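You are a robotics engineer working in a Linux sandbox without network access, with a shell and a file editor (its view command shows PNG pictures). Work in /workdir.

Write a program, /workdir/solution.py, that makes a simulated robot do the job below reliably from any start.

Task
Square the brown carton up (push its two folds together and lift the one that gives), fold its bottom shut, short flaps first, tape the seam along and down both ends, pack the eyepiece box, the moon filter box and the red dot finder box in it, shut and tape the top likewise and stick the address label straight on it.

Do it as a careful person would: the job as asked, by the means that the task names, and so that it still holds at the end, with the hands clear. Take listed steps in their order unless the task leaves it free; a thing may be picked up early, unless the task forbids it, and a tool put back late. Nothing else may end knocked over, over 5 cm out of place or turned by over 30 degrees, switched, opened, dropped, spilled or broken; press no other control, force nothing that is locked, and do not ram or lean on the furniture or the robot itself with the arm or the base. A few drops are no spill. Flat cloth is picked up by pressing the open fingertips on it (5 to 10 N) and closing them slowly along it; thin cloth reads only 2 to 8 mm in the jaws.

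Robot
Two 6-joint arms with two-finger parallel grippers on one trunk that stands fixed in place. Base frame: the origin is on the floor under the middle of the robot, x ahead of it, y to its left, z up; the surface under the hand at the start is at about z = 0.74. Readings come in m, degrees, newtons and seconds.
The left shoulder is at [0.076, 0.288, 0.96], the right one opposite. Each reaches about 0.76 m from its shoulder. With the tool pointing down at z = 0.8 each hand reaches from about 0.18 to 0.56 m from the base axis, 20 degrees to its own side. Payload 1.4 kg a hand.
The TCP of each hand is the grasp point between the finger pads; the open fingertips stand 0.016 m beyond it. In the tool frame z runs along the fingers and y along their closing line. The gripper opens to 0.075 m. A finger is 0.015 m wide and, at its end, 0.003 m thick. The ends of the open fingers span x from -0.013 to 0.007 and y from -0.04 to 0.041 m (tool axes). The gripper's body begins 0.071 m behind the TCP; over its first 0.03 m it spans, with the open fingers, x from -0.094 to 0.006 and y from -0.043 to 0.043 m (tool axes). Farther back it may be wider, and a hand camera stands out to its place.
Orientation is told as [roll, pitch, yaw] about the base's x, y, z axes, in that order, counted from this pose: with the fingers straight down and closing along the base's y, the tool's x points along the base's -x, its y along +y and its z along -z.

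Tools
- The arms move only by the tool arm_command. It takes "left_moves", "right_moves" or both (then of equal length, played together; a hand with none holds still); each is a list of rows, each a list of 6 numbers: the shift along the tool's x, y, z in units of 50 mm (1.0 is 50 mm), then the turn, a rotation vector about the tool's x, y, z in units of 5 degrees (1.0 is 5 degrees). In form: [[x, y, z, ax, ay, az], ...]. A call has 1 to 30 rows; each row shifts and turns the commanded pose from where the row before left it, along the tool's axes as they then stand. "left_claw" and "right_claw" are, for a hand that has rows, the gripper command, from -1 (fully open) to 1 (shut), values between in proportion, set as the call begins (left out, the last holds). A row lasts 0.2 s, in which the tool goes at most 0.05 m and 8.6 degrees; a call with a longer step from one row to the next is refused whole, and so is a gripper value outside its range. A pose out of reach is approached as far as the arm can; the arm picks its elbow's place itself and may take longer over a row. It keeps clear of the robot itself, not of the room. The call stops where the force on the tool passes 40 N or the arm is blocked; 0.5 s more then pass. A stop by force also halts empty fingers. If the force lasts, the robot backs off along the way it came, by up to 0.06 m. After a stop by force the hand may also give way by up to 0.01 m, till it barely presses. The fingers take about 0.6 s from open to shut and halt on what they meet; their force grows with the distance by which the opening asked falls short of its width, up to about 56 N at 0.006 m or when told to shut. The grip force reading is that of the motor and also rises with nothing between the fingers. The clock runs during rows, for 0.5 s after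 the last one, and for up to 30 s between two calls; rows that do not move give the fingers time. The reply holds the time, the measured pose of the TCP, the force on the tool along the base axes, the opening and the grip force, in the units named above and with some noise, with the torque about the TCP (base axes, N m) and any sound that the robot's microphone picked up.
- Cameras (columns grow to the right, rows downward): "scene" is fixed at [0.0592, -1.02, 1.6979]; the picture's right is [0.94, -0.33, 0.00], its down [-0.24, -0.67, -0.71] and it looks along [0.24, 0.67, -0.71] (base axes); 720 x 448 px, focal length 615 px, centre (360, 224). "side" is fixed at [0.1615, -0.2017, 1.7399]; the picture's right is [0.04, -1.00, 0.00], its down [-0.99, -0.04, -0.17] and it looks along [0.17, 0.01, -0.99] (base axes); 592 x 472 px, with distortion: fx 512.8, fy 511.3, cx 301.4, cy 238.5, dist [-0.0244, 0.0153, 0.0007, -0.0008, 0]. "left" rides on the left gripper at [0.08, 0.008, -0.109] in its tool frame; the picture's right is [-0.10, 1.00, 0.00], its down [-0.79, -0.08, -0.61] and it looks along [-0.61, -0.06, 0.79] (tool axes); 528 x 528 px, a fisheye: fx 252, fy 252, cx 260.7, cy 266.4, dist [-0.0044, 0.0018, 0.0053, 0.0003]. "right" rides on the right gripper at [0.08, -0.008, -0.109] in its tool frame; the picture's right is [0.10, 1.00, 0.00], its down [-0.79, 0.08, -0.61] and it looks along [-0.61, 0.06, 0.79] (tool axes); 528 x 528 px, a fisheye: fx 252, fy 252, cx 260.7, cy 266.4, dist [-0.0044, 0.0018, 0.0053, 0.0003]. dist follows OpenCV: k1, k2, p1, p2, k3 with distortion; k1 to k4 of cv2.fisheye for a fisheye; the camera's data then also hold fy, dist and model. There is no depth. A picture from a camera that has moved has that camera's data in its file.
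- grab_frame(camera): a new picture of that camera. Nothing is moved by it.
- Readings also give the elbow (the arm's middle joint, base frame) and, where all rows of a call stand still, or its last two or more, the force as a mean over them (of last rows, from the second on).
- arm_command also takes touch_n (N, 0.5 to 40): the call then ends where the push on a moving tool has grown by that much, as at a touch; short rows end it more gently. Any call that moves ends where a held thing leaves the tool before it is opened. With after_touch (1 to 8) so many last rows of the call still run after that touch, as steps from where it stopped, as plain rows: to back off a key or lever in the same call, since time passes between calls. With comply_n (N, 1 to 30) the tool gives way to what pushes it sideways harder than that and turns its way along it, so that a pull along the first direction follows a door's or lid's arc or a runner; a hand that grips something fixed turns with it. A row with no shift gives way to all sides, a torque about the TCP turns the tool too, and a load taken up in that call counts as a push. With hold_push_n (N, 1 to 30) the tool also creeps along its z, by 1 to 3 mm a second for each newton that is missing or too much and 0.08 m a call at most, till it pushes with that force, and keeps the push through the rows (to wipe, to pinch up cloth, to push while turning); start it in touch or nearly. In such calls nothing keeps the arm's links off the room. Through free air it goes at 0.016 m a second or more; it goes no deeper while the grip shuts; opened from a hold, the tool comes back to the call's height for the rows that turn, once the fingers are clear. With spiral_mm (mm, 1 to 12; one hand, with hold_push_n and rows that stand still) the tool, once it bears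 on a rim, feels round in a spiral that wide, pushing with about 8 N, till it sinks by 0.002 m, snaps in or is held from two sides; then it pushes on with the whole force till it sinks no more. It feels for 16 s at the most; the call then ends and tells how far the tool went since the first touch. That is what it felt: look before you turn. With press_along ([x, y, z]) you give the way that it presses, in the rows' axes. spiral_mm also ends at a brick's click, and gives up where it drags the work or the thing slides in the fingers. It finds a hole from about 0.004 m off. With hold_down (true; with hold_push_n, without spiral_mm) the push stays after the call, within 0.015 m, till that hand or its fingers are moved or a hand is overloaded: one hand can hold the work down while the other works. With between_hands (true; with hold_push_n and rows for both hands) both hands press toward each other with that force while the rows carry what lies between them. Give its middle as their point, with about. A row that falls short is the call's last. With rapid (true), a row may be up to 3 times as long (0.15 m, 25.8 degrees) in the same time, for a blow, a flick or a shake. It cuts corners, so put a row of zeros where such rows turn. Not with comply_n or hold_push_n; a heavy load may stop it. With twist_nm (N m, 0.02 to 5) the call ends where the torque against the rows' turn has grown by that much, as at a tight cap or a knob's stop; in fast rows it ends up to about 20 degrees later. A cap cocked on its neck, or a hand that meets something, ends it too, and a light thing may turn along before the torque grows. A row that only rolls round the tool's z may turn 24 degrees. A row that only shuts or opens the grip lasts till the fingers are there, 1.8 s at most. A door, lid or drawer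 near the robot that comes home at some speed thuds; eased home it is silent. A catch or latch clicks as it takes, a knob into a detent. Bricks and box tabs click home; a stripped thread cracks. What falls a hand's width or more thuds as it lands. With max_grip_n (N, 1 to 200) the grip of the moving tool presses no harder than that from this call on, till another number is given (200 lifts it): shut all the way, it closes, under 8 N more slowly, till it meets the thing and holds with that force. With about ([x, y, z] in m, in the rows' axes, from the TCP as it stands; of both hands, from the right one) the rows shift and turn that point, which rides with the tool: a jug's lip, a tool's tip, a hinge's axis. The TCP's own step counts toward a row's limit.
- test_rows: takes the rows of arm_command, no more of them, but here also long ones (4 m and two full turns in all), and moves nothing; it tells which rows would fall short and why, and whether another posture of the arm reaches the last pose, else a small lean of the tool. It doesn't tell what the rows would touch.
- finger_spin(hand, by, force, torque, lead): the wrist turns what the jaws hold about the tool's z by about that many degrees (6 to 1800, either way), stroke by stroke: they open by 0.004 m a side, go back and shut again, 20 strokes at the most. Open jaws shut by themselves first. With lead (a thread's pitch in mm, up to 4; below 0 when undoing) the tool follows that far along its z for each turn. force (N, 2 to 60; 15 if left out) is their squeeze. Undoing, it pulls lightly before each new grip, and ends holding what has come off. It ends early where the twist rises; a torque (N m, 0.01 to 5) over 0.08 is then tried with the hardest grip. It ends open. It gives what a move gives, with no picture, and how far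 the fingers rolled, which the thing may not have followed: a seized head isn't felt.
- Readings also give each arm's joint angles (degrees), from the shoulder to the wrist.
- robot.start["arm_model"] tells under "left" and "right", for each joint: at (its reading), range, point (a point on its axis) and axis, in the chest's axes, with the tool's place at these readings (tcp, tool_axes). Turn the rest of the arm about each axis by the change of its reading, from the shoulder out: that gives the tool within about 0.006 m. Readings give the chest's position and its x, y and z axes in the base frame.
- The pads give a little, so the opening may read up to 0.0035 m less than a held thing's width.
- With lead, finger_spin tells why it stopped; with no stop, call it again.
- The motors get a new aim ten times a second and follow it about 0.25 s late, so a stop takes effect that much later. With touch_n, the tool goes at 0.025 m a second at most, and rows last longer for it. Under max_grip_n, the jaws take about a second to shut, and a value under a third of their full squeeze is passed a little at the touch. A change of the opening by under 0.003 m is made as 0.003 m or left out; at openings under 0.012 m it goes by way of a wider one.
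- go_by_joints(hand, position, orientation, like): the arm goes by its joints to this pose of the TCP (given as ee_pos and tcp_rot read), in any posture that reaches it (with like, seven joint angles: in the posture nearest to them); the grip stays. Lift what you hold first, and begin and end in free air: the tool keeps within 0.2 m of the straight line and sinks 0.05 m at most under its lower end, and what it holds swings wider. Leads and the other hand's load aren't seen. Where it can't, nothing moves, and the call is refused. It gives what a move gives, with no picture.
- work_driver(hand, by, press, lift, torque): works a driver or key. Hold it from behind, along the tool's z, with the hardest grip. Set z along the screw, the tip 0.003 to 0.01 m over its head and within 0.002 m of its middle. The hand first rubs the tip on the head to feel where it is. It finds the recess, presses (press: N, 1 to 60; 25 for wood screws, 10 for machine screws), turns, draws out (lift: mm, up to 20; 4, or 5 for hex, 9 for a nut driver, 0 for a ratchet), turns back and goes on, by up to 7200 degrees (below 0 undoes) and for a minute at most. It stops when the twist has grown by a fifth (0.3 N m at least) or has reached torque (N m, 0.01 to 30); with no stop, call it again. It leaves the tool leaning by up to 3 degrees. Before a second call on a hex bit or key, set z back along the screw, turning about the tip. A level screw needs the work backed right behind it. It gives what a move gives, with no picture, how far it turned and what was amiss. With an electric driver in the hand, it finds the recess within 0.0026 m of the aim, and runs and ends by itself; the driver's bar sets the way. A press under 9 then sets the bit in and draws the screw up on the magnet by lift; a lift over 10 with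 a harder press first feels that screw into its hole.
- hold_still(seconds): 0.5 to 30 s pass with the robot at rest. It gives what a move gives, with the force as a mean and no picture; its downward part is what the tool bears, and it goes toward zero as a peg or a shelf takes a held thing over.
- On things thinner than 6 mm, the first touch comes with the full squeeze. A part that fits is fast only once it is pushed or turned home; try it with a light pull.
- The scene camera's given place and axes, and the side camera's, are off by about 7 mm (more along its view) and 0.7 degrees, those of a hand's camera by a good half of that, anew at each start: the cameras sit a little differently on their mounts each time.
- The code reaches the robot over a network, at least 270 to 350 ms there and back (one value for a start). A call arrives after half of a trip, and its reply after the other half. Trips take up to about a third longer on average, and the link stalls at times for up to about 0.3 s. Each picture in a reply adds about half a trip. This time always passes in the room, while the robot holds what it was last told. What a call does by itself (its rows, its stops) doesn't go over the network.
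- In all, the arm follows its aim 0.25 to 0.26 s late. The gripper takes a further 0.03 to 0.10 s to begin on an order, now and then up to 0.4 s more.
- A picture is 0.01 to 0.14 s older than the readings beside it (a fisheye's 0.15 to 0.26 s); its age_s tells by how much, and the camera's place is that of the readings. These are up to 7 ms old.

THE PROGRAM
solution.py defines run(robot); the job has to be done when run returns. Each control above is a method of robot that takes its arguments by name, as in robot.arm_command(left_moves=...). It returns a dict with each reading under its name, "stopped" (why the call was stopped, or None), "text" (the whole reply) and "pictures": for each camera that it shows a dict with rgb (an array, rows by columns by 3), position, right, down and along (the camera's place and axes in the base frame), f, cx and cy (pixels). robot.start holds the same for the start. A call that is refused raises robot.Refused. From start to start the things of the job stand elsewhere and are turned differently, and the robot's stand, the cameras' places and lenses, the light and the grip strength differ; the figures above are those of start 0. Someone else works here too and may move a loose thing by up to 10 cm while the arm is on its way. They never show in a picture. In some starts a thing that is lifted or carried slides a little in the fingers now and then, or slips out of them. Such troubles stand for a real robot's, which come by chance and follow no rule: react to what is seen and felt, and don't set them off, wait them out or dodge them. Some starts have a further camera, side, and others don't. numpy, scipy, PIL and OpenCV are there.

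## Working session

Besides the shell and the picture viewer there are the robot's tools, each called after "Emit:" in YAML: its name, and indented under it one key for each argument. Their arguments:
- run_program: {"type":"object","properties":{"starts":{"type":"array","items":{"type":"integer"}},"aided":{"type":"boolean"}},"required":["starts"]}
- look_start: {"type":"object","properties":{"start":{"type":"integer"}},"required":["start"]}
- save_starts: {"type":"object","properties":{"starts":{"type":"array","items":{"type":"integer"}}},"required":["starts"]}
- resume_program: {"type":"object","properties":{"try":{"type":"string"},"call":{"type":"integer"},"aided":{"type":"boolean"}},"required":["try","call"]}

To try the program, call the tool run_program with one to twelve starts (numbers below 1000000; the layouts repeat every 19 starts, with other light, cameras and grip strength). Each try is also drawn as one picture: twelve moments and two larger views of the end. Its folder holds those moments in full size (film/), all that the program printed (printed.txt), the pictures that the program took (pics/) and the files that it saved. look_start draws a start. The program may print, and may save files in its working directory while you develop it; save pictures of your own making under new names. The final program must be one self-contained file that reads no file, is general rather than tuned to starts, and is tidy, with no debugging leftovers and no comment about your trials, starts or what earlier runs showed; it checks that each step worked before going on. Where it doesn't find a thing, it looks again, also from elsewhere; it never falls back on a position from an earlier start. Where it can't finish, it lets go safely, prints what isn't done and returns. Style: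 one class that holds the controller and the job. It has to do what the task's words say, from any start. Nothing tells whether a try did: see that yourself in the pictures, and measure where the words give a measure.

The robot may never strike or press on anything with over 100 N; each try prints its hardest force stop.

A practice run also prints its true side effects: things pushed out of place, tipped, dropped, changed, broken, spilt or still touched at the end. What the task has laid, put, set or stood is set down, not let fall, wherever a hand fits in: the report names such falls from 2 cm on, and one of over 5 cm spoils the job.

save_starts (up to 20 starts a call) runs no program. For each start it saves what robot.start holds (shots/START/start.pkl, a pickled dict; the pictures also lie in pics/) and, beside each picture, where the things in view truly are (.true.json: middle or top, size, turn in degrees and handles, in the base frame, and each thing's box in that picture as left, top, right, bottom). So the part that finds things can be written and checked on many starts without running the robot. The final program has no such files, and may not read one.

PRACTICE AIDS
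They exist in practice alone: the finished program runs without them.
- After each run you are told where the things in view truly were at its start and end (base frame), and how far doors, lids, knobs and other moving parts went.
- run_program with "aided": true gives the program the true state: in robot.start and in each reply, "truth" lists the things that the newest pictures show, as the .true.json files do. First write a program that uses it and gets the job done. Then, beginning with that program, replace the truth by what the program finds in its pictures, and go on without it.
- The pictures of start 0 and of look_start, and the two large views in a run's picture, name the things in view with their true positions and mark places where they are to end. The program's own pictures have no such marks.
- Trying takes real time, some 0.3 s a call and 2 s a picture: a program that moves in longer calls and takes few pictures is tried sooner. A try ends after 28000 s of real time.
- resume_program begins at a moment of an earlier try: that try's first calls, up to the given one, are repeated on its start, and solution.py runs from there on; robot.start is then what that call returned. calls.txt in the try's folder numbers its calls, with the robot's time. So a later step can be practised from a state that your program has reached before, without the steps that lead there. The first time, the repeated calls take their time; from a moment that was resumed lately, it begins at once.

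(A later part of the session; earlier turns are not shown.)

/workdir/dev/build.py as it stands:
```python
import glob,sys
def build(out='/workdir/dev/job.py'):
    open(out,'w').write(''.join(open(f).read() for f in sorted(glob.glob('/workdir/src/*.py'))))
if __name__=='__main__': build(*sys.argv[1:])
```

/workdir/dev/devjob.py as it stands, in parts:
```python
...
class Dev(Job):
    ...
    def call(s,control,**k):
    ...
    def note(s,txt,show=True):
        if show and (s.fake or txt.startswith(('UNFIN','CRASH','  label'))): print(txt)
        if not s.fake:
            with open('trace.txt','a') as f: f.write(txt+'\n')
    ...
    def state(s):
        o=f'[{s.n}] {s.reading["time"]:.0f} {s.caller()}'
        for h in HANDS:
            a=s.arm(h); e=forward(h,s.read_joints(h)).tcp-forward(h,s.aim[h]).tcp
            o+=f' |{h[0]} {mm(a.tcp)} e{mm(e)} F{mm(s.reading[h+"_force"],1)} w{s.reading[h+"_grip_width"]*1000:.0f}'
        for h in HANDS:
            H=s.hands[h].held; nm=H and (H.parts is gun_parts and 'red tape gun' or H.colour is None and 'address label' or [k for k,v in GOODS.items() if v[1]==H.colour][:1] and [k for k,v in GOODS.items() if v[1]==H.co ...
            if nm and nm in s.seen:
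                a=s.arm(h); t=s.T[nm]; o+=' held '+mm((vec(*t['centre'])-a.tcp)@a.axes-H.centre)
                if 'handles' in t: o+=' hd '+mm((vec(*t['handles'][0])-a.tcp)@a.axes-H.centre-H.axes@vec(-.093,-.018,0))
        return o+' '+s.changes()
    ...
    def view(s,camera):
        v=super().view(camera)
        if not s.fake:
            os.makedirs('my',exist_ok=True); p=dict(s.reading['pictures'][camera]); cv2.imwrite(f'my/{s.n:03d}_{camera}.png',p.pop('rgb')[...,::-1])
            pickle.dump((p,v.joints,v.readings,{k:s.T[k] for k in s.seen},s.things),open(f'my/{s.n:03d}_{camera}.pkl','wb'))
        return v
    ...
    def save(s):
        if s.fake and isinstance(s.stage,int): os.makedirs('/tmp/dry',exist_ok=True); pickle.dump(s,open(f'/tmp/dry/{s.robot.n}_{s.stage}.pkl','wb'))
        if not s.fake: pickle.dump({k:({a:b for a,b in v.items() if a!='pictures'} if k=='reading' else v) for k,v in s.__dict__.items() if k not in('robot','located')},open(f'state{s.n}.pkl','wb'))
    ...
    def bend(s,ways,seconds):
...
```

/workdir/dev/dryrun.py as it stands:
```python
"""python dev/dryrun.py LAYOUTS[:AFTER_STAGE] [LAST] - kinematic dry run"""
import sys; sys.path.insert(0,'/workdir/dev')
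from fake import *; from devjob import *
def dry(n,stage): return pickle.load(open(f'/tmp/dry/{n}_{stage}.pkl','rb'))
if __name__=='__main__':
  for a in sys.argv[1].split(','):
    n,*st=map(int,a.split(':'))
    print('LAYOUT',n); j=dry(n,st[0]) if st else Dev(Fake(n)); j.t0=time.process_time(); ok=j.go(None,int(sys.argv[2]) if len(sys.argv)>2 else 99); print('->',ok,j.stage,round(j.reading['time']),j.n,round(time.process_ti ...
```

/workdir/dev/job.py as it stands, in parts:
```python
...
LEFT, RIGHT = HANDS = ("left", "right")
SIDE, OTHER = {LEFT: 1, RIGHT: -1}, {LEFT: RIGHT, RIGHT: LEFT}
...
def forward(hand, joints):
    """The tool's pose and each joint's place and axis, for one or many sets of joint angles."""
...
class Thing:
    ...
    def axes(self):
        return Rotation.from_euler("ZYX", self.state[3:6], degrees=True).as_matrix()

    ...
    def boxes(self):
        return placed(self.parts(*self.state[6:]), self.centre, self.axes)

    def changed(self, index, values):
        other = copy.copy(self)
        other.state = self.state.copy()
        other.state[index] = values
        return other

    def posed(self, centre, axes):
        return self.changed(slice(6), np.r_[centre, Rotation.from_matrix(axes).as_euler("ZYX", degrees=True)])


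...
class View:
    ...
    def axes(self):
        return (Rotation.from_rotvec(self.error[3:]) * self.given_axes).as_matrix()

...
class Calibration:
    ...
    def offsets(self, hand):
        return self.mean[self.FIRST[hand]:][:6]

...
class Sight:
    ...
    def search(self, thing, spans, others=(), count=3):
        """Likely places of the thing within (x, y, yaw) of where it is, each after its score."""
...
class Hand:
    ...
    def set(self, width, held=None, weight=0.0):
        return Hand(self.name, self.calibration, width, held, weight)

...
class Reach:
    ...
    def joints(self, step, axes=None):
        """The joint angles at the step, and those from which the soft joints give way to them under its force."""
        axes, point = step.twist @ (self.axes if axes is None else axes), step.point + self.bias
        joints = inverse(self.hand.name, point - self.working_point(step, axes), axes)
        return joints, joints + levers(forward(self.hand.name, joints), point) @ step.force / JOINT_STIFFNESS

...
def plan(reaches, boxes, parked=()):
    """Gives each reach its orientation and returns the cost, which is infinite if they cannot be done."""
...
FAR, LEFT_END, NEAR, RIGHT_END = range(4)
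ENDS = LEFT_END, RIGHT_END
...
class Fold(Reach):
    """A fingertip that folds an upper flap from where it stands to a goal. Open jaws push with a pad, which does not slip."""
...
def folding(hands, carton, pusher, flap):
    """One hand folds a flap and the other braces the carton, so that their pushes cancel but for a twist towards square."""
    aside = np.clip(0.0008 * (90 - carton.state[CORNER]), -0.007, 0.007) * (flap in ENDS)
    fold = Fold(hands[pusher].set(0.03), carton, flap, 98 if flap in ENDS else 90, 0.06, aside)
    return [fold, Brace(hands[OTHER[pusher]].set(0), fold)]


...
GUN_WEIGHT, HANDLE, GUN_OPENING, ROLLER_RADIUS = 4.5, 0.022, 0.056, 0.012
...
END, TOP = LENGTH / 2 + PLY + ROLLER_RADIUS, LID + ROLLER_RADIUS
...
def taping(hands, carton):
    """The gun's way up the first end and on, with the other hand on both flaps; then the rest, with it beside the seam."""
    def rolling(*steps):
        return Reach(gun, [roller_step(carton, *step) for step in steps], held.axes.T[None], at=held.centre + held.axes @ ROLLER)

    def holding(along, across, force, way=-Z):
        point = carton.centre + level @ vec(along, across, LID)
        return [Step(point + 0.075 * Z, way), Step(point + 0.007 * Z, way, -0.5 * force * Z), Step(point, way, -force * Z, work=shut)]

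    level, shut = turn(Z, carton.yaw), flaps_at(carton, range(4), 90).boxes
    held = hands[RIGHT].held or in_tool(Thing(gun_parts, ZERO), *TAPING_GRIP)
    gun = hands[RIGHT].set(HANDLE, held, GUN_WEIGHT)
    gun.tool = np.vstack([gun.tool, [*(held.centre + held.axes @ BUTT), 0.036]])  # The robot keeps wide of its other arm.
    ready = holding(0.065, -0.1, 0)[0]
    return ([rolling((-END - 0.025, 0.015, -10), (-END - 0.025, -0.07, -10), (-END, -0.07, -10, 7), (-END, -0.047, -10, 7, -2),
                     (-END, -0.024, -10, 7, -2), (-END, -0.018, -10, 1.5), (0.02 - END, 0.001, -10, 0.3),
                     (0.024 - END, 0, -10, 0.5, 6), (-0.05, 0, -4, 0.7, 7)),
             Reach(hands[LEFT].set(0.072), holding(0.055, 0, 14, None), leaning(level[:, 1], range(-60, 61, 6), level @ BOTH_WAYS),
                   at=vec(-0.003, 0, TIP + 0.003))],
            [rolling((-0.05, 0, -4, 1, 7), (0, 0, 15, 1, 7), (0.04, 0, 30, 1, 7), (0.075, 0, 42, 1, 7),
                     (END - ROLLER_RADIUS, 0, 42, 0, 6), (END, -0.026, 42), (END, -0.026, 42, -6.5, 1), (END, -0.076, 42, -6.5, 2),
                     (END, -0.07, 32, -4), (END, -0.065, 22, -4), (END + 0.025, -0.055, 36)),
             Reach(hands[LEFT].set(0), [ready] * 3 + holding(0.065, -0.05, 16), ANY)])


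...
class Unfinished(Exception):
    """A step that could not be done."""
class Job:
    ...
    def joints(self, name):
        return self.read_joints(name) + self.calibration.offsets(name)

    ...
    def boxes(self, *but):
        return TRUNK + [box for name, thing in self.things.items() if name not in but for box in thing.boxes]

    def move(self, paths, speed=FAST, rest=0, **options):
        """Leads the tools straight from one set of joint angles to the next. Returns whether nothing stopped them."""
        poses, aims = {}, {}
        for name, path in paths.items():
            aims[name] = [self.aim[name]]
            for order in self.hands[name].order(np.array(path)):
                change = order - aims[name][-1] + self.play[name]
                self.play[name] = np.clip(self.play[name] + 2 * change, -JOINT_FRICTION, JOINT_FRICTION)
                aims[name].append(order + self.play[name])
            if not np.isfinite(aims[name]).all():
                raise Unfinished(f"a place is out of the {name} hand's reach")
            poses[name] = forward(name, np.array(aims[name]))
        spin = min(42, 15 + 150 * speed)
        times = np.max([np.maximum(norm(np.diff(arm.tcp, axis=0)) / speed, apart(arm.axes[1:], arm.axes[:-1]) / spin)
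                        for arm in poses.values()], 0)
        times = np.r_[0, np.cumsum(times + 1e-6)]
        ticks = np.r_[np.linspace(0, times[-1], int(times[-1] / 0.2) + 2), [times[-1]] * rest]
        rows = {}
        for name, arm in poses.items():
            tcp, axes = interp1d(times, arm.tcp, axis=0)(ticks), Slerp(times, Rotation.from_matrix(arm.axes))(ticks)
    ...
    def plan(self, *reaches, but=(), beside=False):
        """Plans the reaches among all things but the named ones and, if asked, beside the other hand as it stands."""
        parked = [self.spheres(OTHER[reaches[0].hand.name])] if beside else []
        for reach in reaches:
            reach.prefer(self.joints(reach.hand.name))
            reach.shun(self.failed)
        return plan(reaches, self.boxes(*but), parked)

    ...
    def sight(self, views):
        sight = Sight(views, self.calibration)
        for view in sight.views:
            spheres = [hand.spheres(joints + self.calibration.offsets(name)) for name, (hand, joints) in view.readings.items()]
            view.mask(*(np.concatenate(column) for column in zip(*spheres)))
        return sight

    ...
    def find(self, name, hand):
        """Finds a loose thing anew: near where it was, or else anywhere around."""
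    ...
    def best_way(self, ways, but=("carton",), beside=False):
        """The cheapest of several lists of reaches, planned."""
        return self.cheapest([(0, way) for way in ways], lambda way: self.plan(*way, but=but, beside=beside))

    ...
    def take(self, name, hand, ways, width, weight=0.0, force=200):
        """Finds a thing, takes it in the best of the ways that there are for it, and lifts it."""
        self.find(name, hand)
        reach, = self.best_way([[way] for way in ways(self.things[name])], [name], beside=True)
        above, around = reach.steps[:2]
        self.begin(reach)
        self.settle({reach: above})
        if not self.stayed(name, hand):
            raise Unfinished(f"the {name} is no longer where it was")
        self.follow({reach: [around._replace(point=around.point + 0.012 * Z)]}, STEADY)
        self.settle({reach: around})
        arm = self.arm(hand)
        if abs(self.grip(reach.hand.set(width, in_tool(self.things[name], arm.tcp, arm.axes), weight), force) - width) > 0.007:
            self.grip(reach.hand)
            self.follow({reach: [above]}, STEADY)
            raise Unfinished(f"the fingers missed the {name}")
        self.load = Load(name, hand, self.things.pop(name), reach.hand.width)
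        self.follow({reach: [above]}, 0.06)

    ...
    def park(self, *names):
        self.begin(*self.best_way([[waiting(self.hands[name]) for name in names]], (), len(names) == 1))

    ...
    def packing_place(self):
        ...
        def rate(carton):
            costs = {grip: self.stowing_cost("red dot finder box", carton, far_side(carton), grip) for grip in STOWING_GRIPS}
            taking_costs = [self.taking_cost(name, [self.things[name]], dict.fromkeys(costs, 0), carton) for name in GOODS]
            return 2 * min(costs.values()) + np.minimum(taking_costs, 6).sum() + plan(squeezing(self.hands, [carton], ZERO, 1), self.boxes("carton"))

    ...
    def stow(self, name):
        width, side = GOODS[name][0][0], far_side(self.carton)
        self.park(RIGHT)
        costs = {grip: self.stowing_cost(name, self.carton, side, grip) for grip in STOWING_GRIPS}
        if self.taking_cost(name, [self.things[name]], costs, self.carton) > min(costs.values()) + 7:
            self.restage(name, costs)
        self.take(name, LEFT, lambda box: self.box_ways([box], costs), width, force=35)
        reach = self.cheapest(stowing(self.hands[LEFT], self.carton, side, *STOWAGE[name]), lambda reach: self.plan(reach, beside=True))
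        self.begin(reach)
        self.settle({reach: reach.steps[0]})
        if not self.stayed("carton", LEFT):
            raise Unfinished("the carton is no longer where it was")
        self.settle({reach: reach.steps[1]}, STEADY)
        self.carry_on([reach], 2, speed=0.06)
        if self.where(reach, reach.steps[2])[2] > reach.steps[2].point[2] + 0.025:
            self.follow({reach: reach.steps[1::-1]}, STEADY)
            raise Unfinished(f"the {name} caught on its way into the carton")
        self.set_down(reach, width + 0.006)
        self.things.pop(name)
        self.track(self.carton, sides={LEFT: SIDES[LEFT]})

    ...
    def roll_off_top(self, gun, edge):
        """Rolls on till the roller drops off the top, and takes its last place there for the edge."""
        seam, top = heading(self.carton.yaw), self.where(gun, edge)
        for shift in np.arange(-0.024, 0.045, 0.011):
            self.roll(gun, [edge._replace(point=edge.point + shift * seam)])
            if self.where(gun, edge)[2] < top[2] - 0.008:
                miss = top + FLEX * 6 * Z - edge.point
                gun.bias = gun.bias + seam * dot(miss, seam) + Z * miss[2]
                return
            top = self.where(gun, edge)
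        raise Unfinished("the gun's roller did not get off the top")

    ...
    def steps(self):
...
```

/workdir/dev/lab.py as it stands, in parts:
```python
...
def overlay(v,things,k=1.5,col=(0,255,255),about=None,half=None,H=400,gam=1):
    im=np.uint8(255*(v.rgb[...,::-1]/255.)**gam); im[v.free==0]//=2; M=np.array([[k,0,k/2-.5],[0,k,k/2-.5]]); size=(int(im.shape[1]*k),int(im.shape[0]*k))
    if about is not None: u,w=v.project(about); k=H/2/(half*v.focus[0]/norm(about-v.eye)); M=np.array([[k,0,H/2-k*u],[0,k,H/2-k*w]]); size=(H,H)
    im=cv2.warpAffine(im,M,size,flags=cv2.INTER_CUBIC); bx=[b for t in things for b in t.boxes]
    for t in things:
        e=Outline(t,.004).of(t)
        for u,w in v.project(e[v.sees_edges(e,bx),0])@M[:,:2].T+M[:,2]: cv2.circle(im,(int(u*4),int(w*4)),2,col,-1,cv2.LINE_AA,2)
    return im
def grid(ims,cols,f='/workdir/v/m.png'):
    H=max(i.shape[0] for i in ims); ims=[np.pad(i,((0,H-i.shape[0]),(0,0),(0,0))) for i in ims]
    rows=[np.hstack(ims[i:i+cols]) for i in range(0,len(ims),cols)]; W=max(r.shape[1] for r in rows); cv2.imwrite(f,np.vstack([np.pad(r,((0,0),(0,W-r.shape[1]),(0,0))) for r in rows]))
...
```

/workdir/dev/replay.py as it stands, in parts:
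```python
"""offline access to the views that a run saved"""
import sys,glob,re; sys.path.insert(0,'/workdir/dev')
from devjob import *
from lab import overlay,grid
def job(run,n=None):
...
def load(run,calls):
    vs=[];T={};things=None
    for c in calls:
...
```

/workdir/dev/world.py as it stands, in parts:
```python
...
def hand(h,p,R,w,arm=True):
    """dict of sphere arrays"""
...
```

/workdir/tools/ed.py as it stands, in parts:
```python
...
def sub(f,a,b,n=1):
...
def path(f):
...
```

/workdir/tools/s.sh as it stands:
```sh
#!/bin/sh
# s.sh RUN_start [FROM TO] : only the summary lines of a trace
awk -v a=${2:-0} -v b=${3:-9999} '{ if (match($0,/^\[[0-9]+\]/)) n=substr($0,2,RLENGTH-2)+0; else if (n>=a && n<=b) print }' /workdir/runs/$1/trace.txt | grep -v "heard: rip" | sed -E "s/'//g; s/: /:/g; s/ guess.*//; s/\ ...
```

```bash
cd /workdir && python dev/roller.py 072_start2 266 280 | cut -c1-150; echo;  python dev/roller.py 072_start2 400 410 | cut -c1-150;  echo; python dev/roller.py 072_start17 201 211 | cut -c1-150; echo; python dev/roller.py 072_start17 268 278 | cut -c1-150
```

```text
266 roller 15,3,10 blade -5,2,27 reel -19,1,127 butt 48,3,292 tilt 13 F -1,-0,9 rip, rip
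267 roller 53,-0,10 blade 38,-0,32 reel 52,1,132 butt 160,4,273 tilt 29 F -2,1,8 rip
268 roller 88,3,9 blade 77,3,34 reel 111,5,129 butt 246,12,245 tilt 40 F -2,1,8 rip
269 roller 88,3,9 blade 77,3,34 reel 111,5,129 butt 246,12,245 tilt 40 F -1,0,8 
270 roller 90,2,9 blade 79,2,34 reel 113,5,129 butt 247,11,245 tilt 40 F -1,1,8 
271 roller 93,6,9 blade 82,6,33 reel 118,7,127 butt 256,10,240 tilt 42 F -1,1,6 rip
272 roller 102,6,9 blade 92,6,33 reel 128,7,127 butt 265,10,241 tilt 42 F -1,0,6 
273 roller 128,11,-15 blade 117,10,9 reel 148,8,105 butt 280,7,224 tilt 39 F -1,0,0 
274 roller 124,-0,-13 blade 113,-0,11 reel 147,2,106 butt 281,7,223 tilt 40 F 1,1,1 
275 roller 120,4,-18 blade 109,4,6 reel 145,4,100 butt 282,6,214 tilt 42 F 9,-3,0 rip
276 roller 119,9,-69 blade 109,9,-44 reel 145,9,49 butt 283,10,162 tilt 42 F 8,0,3 rip, snap
277 roller 129,-1,-46 blade 111,-1,-27 reel 111,2,73 butt 198,7,228 tilt 21 F 4,-0,-1 
278 roller 149,2,-46 blade 135,3,-23 reel 159,4,75 butt 282,5,204 tilt 35 F -0,1,0 
279 roller 148,2,-46 blade 134,2,-23 reel 158,3,75 butt 281,5,204 tilt 35 F -1,0,1 
280 roller -277,111,-91 blade -252,120,-91 reel -207,210,-90 butt -217,388,-91 tilt 91 F 0,-0,2 

400 roller 90,-5,9 blade 80,-5,33 reel 114,-4,128 butt 249,-1,243 tilt 41 F -0,1,8 rip
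401 roller 90,-5,9 blade 79,-5,33 reel 114,-4,128 butt 249,-1,243 tilt 41 F -1,0,8 
402 roller 90,-7,9 blade 80,-7,33 reel 114,-5,128 butt 249,-2,243 tilt 41 F 0,0,7 
403 roller 96,-1,9 blade 86,-1,34 reel 121,-1,128 butt 258,-0,242 tilt 41 F -1,1,6 rip
404 roller 106,-0,9 blade 95,0,34 reel 130,1,128 butt 267,0,242 tilt 41 F -1,1,5 
405 roller 128,10,-21 blade 117,8,3 reel 149,3,98 butt 282,-4,217 tilt 40 F -1,0,0 
406 roller 124,-13,-14 blade 113,-12,10 reel 148,-10,105 butt 283,-8,220 tilt 41 F 0,1,2 
407 roller 120,-1,-19 blade 110,-1,5 reel 147,-3,99 butt 286,-8,210 tilt 43 F 8,-3,2 rip
408 roller 119,2,-71 blade 109,1,-46 reel 147,-2,47 butt 286,-8,158 tilt 43 F 7,1,5 rip
409 roller 128,-14,-47 blade 110,-13,-28 reel 112,-11,73 butt 203,-9,226 tilt 22 F 5,-1,-0 snap
410 roller 152,-11,-46 blade 139,-11,-23 reel 164,-10,75 butt 287,-11,203 tilt 35 F -2,1,0 

201 roller 81,0,8 blade 70,0,33 reel 105,0,127 butt 242,-0,241 tilt 41 F -1,-0,9 
202 roller 80,-0,8 blade 70,-0,33 reel 105,-0,127 butt 241,-0,241 tilt 41 F -1,1,8 
203 roller 84,4,9 blade 74,4,33 reel 111,4,127 butt 250,2,238 tilt 43 F -1,2,5 
204 roller 92,6,9 blade 82,6,33 reel 120,5,127 butt 259,1,238 tilt 43 F -2,2,5 rip
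205 roller 99,5,8 blade 89,5,33 reel 127,3,126 butt 267,-2,236 tilt 43 F -2,1,4 
206 roller 127,4,-11 blade 116,4,14 reel 149,-0,109 butt 284,-7,225 tilt 40 F -0,0,0 
207 roller 124,-7,-14 blade 113,-7,10 reel 148,-6,105 butt 284,-6,220 tilt 41 F 1,-0,1 
208 roller 122,4,-18 blade 112,4,6 reel 149,0,100 butt 288,-8,211 tilt 43 F 8,-3,1 rip
209 roller 124,-8,-34 blade 114,-6,-10 reel 151,-2,84 butt 289,-2,195 tilt 42 F 9,3,10 rip, snap
210 roller 131,1,-43 blade 113,2,-24 reel 114,6,77 butt 205,9,230 tilt 22 F 5,-1,0 
211 roller 148,8,-44 blade 135,9,-21 reel 161,8,76 butt 286,4,203 tilt 36 F -1,1,-0 

268 roller 82,-1,9 blade 71,-1,33 reel 107,1,127 butt 244,3,241 tilt 42 F -1,-0,9 
269 roller 82,-4,8 blade 72,-3,33 reel 107,-2,127 butt 244,-0,241 tilt 42 F -1,0,9 
270 roller 87,-0,9 blade 77,0,33 reel 114,1,127 butt 253,1,238 tilt 43 F -0,0,6 
271 roller 93,1,8 blade 83,2,33 reel 121,2,126 butt 261,-1,236 tilt 43 F -1,1,7 rip
272 roller 103,0,8 blade 93,1,33 reel 132,0,126 butt 273,-3,235 tilt 44 F -1,0,8 
273 roller 128,1,-11 blade 118,1,13 reel 151,-1,108 butt 286,-8,224 tilt 41 F -1,-0,0 
274 roller 124,-8,-17 blade 114,-8,7 reel 150,-7,101 butt 287,-7,215 tilt 42 F 1,0,1 
275 roller 122,3,-26 blade 113,3,-1 reel 152,-2,92 butt 293,-9,199 tilt 44 F 7,-2,-0 rip
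276 roller 123,3,-77 blade 113,2,-52 reel 153,-3,40 butt 294,-13,149 tilt 44 F 6,0,3 rip
277 roller 130,-20,-49 blade 112,-19,-29 reel 116,-16,71 butt 210,-13,223 tilt 23 F 6,-0,-1 snap
278 roller 151,-11,-50 blade 138,-11,-27 reel 164,-12,70 butt 289,-16,197 tilt 36 F -2,2,0 
```

```bash
cd /workdir && python - <<'EOF'
import sys; sys.path.insert(0,'/workdir/dev')
from replay import *
ims=[]
for run,n in (('072_start7',613),('072_start7',625),('072_start7',646),('072_start17',179),('072_start17',196),('072_start2',264)):
    j=job(run,n); vs,T,things=load(run,[n-1,n]); s=j.sight(vs); v=s.views[0]
    if 'gun' in things:
        t=T['red tape gun']; g=things['gun'].changed([0,1,3],[*t['centre'][:2],t['yaw']])
    else:
        h,q=v.readings[RIGHT]; a=forward(RIGHT,q+j.calibration.offsets(RIGHT)); H=j.hands[RIGHT].held; g=H.posed(a.tcp+a.axes@H.centre,a.axes@H.axes)
    print(n,v.name)
    ims+=[overlay(v,[],about=g.centre,half=.17,H=400,gam=.7)]
grid(ims,3)
EOF
```

```text
613 right
625 right
646 right
179 left
196 left
264 left
```

View /workdir/v/m.png

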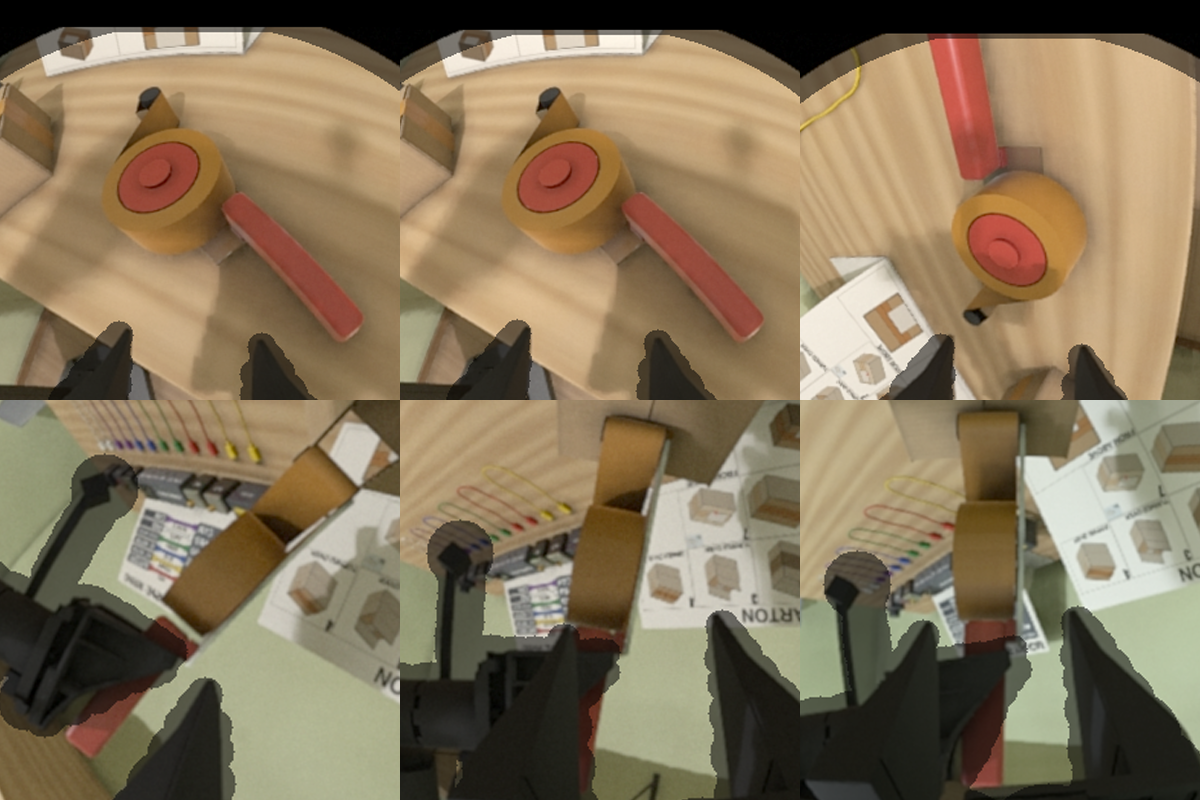

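```bash
cd /workdir && python - <<'EOF'
import sys; sys.path.insert(0,'/workdir/dev')
from replay import *
ims=[]
for run,n in (('072_start7',613),('072_start7',625),('072_start7',646)):
    j=job(run,n); vs,T,things=load(run,[n-1,n]); s=j.sight(vs); v=s.views[0]
    t=T['red tape gun']; g=things['gun'].changed([0,1,3],[*t['centre'][:2],t['yaw']]); print(t, things['gun'].state)
    j.things=things; O=j.boxes('gun','table')
    f,sc=s.fit([g],[ON_TABLE],O); print(f[0].state,sc)
    print([(round(a,1),b.state[:4]) for a,b in s.search(things['gun'],(.02,.02,10),O)])
    ims+=[overlay(v,[g],about=g.centre,half=.17,H=400,gam=.7)]
    if n==613: ims+=[overlay(s.views[1],[g],about=g.centre,half=.17,H=400,gam=.7)]
grid(ims,4)
EOF
```

```text
{'name': 'red tape gun', 'centre': [0.503, -0.466, 0.769], 'size': [0.307, 0.125, 0.058], 'yaw': 66.0, 'tilt': 0, 'foot_top_z': [0.74, 0.798], 'handles': [[0.481, -0.558, 0.769]]} [ 0.503 -0.462  0.769 66.019  0.     0.   ]
[ 0.5   -0.467  0.769 66.883  0.     0.   ] [np.float64(0.5293529873426185)]
[(np.float64(16.1), array([ 0.503, -0.472,  0.769, 62.686])), (np.float64(12.9), array([ 0.493, -0.472,  0.769, 69.353])), (np.float64(9.7), array([ 0.503, -0.472,  0.769, 76.019]))]
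{'name': 'red tape gun', 'centre': [0.503, -0.466, 0.769], 'size': [0.307, 0.125, 0.058], 'yaw': 66.0, 'tilt': 0, 'foot_top_z': [0.74, 0.798], 'handles': [[0.481, -0.558, 0.769]]} [ 0.503 -0.462  0.769 66.019  0.     0.   ]
[ 0.5   -0.467  0.769 66.941  0.     0.   ] [np.float64(0.533317554612432)]
[(np.float64(16.1), array([ 0.503, -0.472,  0.769, 62.686])), (np.float64(12.6), array([ 0.493, -0.472,  0.769, 69.353])), (np.float64(9.7), array([ 0.493, -0.462,  0.769, 56.019]))]
{'name': 'red tape gun', 'centre': [0.504, -0.478, 0.769], 'size': [0.307, 0.125, 0.058], 'yaw': 82.0, 'tilt': 0, 'foot_top_z': [0.74, 0.798], 'handles': [[0.509, -0.573, 0.769]]} [ 0.493 -0.465  0.769 55.042  0.     0.   ]
[ 0.501 -0.477  0.769 82.302  0.     0.   ] [np.float64(0.6016115128070835)]
[(np.float64(10.8), array([ 0.483, -0.475,  0.769, 55.042])), (np.float64(9.4), array([ 0.473, -0.475,  0.769, 45.042])), (np.float64(8.7), array([ 0.483, -0.475,  0.769, 61.709]))]
```

View /workdir/v/m.png

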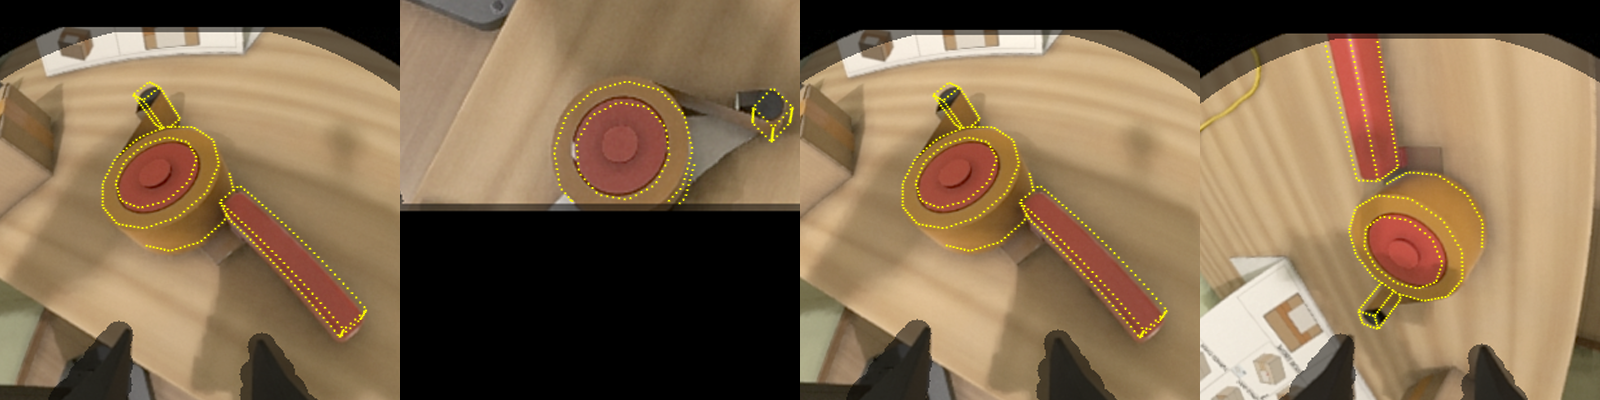

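```bash
cd /workdir && cat > /tmp/e5.py <<'EOF'
import sys; sys.path.insert(0,'/workdir/tools')
from ed import *
sub('f','''        poses, aims = {}, {}
        for name, path in paths.items():
            aims[name] = [self.aim[name]]''','''        if not all(np.isfinite(path).all() for path in paths.values()):
            raise Unfinished("a place is out of reach")
        poses, aims = {}, {}
        for name, path in paths.items():
            aims[name] = [self.aim[name]]''')
sub('f','''            if not np.isfinite(aims[name]).all():
                raise Unfinished(f"a place is out of the {name} hand's reach")
''','')
sub('g','''        self.find(name, hand)
        reach, =''','''        self.find(name, hand)
        self.park(OTHER[hand])
        reach, =''')
sub('g','''        self.park(RIGHT)
        costs = {grip''','''        costs = {grip''')
EOF
python /tmp/e5.py; python dev/build.py; cat > /tmp/d3.py <<'EOF'
import sys; sys.path.insert(0,'/workdir/dev')
from dryrun import *
import job, re, inspect
src=inspect.getsource(job.taping)
C=[dry(n,s) for n in (0,1,7,10) for s in (4,13)]
for tilt in (42,46,50,54):
    exec(src.replace('(END, -0.026, 42), (END, -0.026, 42, -6.5, 1), (END, -0.076, 42,',f'(END, -0.026, {tilt}), (END, -0.026, {tilt}, -6.5, 1), (END, -0.076, {tilt},'),job.__dict__)
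    o=[]
    for j in C:
        w=job.taping(j.hands,j.carton)[1]; plan(w,j.boxes('carton')); q=np.degrees(w[0].joints(w[0].steps[7],w[0].offered[0])[1]); o.append(f'{w[0].cost:.1f},{w[1].cost:.1f}')
    print(tilt,*o,q)
EOF
python /tmp/d3.py; tools/s.sh 072_start1 60 120 150; tools/s.sh 072_start2 75 145 150
```

```text
42 0.1,0.6 1.5,0.4 0.2,1.4 0.8,1.7 0.0,0.7 0.0,0.1 0.3,0.4 0.0,0.5 [ 64.837  22.512 134.195 -49.16  133.591 -42.472]
46 0.1,1.0 1.5,0.4 0.2,1.6 0.8,6.7 0.0,1.0 0.0,0.1 0.3,0.8 0.0,0.5 [ 66.868  25.948 132.734 -51.559 136.015 -45.829]
50 0.1,1.3 1.5,0.4 0.2,3.1 0.8,3.7 0.0,1.1 0.0,0.1 0.3,0.8 0.0,0.5 [ 68.705  29.551 131.136 -54.156 138.224 -49.262]
54 0.1,1.3 1.5,0.4 0.1,4.4 0.8,2.8 0.0,1.2 0.0,0.1 0.3,0.8 0.0,0.5 [ 70.354  33.295 129.403 -56.924 140.222 -52.781]
 track 65 sc63,23 at 484,-198,866 y123 err -3,1,0 y0.3 W84/84 fl 1,-0,-1,0 {}
== 65 2 t=146 
 65 bend l1.8/t36a160c-131 r0.9/t54a-124c-164
 track 82 sc66 at 488,-202,866 y124 err -3,0,0 y0.4 W87/87 fl 1,52,-0,2 {lB:52}
 82 bend r4.9/t54a-124c-164 l0.1/t36a82c-141
 track 100 sc63 at 484,-199,866 y125 err -3,-0,0 y0.1 W88/87 fl -0,52,0,52 {lB:52, rB:52}
 100 bend l2.3/t45a141c132 r6.2/t36a-106c-105
 track 119 sc57 at 483,-198,866 y125 err -3,1,0 y0.5 W88/88 fl -1,112,0,80 {lB:89, rB:85}
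== 119 3 t=231 
 119 bend l6.2/t63a116c125 r0.3/t36a-137c-70
 track 101 sc48,49 at 408,-138,866 y139 err -3,0,0 y1.8 W84/87 fl 3,53,-2,78 {lB:48, rB:34}
 101 bend l0.5/t36a113c139 r3.2/t36a-90c-108
 track 119 sc53 at 433,-172,866 y141 err -7,1,0 y0.8 W87/87 fl -1,47,1,42 {lB:48, rB:40}
 let go at 119
 track 124 sc50 at 432,-172,866 y140 err -8,1,0 y0.5 W87/87 fl -0,47,1,43 {lB:48, rB:40}
 124 bend l9.0/t45a103c66 r11.3/t27a-110c-72
 track 143 sc57 at 433,-165,866 y142 err -6,-0,0 y0.7 W88/87 fl -0,88,-0,82 {lB:89, rB:84}
== 143 3 t=280 
 143 bend l0.9/t54a112c165 r0.5/t45a-129c-66
```

```bash
cd /workdir && cat > /tmp/e6.py <<'EOF'
import sys; sys.path.insert(0,'/workdir/tools')
from ed import *
sub('e','(END, -0.026, 42), (END, -0.026, 42, -6.5, 1), (END, -0.076, 42,','(END, -0.026, 49), (END, -0.026, 49, -6.5, 1), (END, -0.076, 49,')
sub('e','(END - ROLLER_RADIUS, 0, 42, 0, 6)','(END - ROLLER_RADIUS - 0.005, 0, 42, 0, 6)')
sub('g','np.arange(-0.024, 0.045, 0.011)','np.arange(-0.016, 0.05, 0.011)')
EOF
python /tmp/e6.py; python dev/build.py; echo "072_start1 100" > dev/resume.txt; cat > solution.py <<'EOF'
import sys; sys.path.insert(0,'/workdir/dev')
from devjob import *
class X_(Dev):
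    def begin(s,*r):
        super().begin(*r); s.call('hold_still',seconds=.5)
        for x in r: s.view(x.hand.name); s.note(f'  pic {s.n} {x.hand.name}')
def run(robot):
    j=X_(robot)
    for goal,sec in ((130,4),(130,12),(130,28),(152,4)):
        j.bend([[Fold(j.hands[name].set(0), j.carton, flap, goal, 0.053) for name, flap in zip(HANDS, ENDS)]], sec)
    for name in HANDS:
        w=folding(j.hands,j.carton,name,FAR); j.plan(*w,but=['carton']); print(name,[r.cost for r in w])
    w=j.best_way([folding(j.hands, j.carton, name, FAR) for name in HANDS]); j.begin(*w); j.save()
EOF
```

```text
(no output)
```

Emit:
resume_program:
  try: "072_start1"
  call: 100
  aided: true

```text
start 1: the program ran to its end; ended at 357 s after 76 calls; force stops 0; side effects: none; picture: runs/073_start1/film.png
truly, at the start (base frame, m): brown carton middle [0.409, -0.209, 0.742], turned -77.0 degrees; eyepiece box middle [0.487, 0.023, 0.771], turned 121.0 degrees; brown carton inside top [0.366, -0.219, 0.818], turned -77.0 degrees; moon filter box middle [0.451, 0.083, 0.761], turned 121.0 degrees; red dot finder box middle [0.415, 0.143, 0.769], turned 121.0 degrees; address label middle [0.626, 0.132, 0.815], turned -101.0 degrees; brown carton left bottom flap middle [0.32, -0.199, 0.748], turned to 0.0 degrees (shut 90.0, open 0.0); brown carton left wall middle [0.403, -0.18, 0.748], turned to 2.0 degrees (shut 90.0, open 0.0); brown carton front bottom flap middle [0.323, -0.229, 0.742], turned to 0.0 degrees (shut 90.0, open 0.0); brown carton left top flap middle [0.485, -0.161, 0.748], turned to 0.0 degrees (shut 90.0, open 0.0); brown carton front top flap middle [0.496, -0.19, 0.742], turned to 0.0 degrees (shut 90.0, open 0.0); brown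 carton back bottom flap middle [0.356, -0.375, 0.751], turned to 0.0 degrees (shut 90.0, open 0.0); goods board middle [0.451, 0.083, 0.744], turned 121.0 degrees; brown carton back wall middle [0.443, -0.356, 0.751], turned to 178.0 degrees (shut 90.0, open 0.0); brown carton right bottom flap middle [0.366, -0.404, 0.744], turned to -0.0 degrees (shut 90.0, open 0.0); brown carton right wall middle [0.449, -0.385, 0.744], turned to 2.0 degrees (shut 90.0, open 0.0)
truly, at the end (base frame, m): brown carton middle [0.42, -0.234, 0.866], turned -55.0 degrees; eyepiece box middle [0.489, 0.031, 0.771], turned 118.0 degrees; brown carton inside top [0.484, -0.19, 0.911], turned -55.0 degrees; moon filter box middle [0.451, 0.083, 0.761], turned 121.0 degrees; red dot finder box middle [0.415, 0.143, 0.769], turned 121.0 degrees; address label middle [0.626, 0.132, 0.815], turned -101.0 degrees; brown carton front bottom flap middle [0.42, -0.234, 0.955], turned to -1.3 degrees (shut 90.0, open 0.0); brown carton back bottom flap middle [0.551, -0.151, 0.955], turned to -1.3 degrees (shut 90.0, open 0.0); brown carton right bottom flap middle [0.526, -0.248, 0.915], turned to 87.5 degrees (shut 90.0, open 0.0); brown carton left bottom flap middle [0.445, -0.137, 0.916], turned to 86.5 degrees (shut 90.0, open 0.0); brown carton back wall middle [0.55, -0.152, 0.866], turned to 92.6 degrees (shut 90.0, open 0.0); brown carton right wall middle [0.546, -0.28, 0.866], turned to 87.4 degrees (shut 90.0, open 0.0); brown carton left wall middle [0.425, -0.105, 0.866], turned to 87.4 degrees (shut 90.0, open 0.0); brown carton front top flap middle [0.421, -0.233, 0.778], turned to 0.3 degrees (shut 90.0, open 0.0); brown carton right top flap middle [0.546, -0.281, 0.782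], turned to 0.0 degrees (shut 90.0, open 0.0); brown carton back top flap middle [0.55, -0.152, 0.778], turned to 1.0 degrees (shut 90.0, open 0.0)
truly, parts that move: brown carton left bottom flap turns from 90 (shut) to 0 (open) degrees: 0 at the start, -0.5 to 144.7 on the way, 86.5 at the end; brown carton left wall turns from 90 (shut) to 0 (open) degrees: 2 at the start, 2 to 135 on the way, 87.4 at the end; brown carton front bottom flap turns from 90 (shut) to 0 (open) degrees: 0 at the start, -2.7 to 0.1 on the way, -1.3 at the end; brown carton left top flap turns from 90 (shut) to 0 (open) degrees: 0 at the start, 0 to 0 on the way, -0 at the end; brown carton front top flap turns from 90 (shut) to 0 (open) degrees: 0 at the start, 0 to 2.1 on the way, 0.3 at the end; brown carton back bottom flap turns from 90 (shut) to 0 (open) degrees: 0 at the start, -5.7 to 1.6 on the way, -1.3 at the end; brown carton back wall turns from 90 (shut) to 0 (open) degrees: 178 at the start, 45 to 178 on the way, 92.6 at the end; brown carton right bottom flap turns from 90 (shut) to 0 (open) degrees: -0 at the start, -0 to 145.9 on the way, 87.5 at the end
left [np.float64(5.796709661661636), np.float64(0.45859208753454517)]
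right [np.float64(19.791236293853675), np.float64(3.5033598874163143)]
```

```bash
cd /workdir; ls; ls runs | tail -8; cat solution.py | head -80; tools/s.sh 073_start1 | head -60
```

```text
dev
pics
runs
shots
solution.py
src
start0
tools
v
071_start8
072_start0
072_start1
072_start17
072_start2
072_start7
072_start8
073_start1
import sys; sys.path.insert(0,'/workdir/dev')
from devjob import *
class X_(Dev):
    def begin(s,*r):
        super().begin(*r); s.call('hold_still',seconds=.5)
        for x in r: s.view(x.hand.name); s.note(f'  pic {s.n} {x.hand.name}')
def run(robot):
    j=X_(robot)
    for goal,sec in ((130,4),(130,12),(130,28),(152,4)):
        j.bend([[Fold(j.hands[name].set(0), j.carton, flap, goal, 0.053) for name, flap in zip(HANDS, ENDS)]], sec)
    for name in HANDS:
        w=folding(j.hands,j.carton,name,FAR); j.plan(*w,but=['carton']); print(name,[r.cost for r in w])
    w=j.best_way([folding(j.hands, j.carton, name, FAR) for name in HANDS]); j.begin(*w); j.save()
 100 bend l0.4/t45a154c-155 r2.1/t27a-110c-88
 pic 103 left
 pic 104 right
 track 118 sc63 at 486,-196,866 y125 err -2,0,0 y0.1 W88/87 fl -2,73,-2,73 {lB:72, rB:74}
 118 bend l0.4/t45a141c173 r1.2/t45a-103c-126
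 pic 121 left
 pic 122 right
 track 136 sc63 at 485,-195,866 y125 err -2,-0,0 y0.0 W88/87 fl -2,76,-2,75 {lB:77, rB:79}
 136 bend l0.4/t45a141c173 r0.9/t45a-103c-126
 pic 139 left
 pic 140 right
 track 152 sc63 at 484,-193,866 y125 err -2,-0,0 y0.1 W88/87 fl -2,77,-2,76 {lB:77, rB:79}
 152 bend l2.2/t45a141c132 r3.9/t45a-103c-126
 pic 156 left
 pic 157 right
 track 172 sc56 at 482,-192,866 y125 err -3,1,0 y-0.1 W88/87 fl -3,98,-2,85 {lB:86, rB:88}
 172 run l5.8/t63a116c153 r0.5/t45a-129c-66
 pic 175 left
 pic 176 right
```

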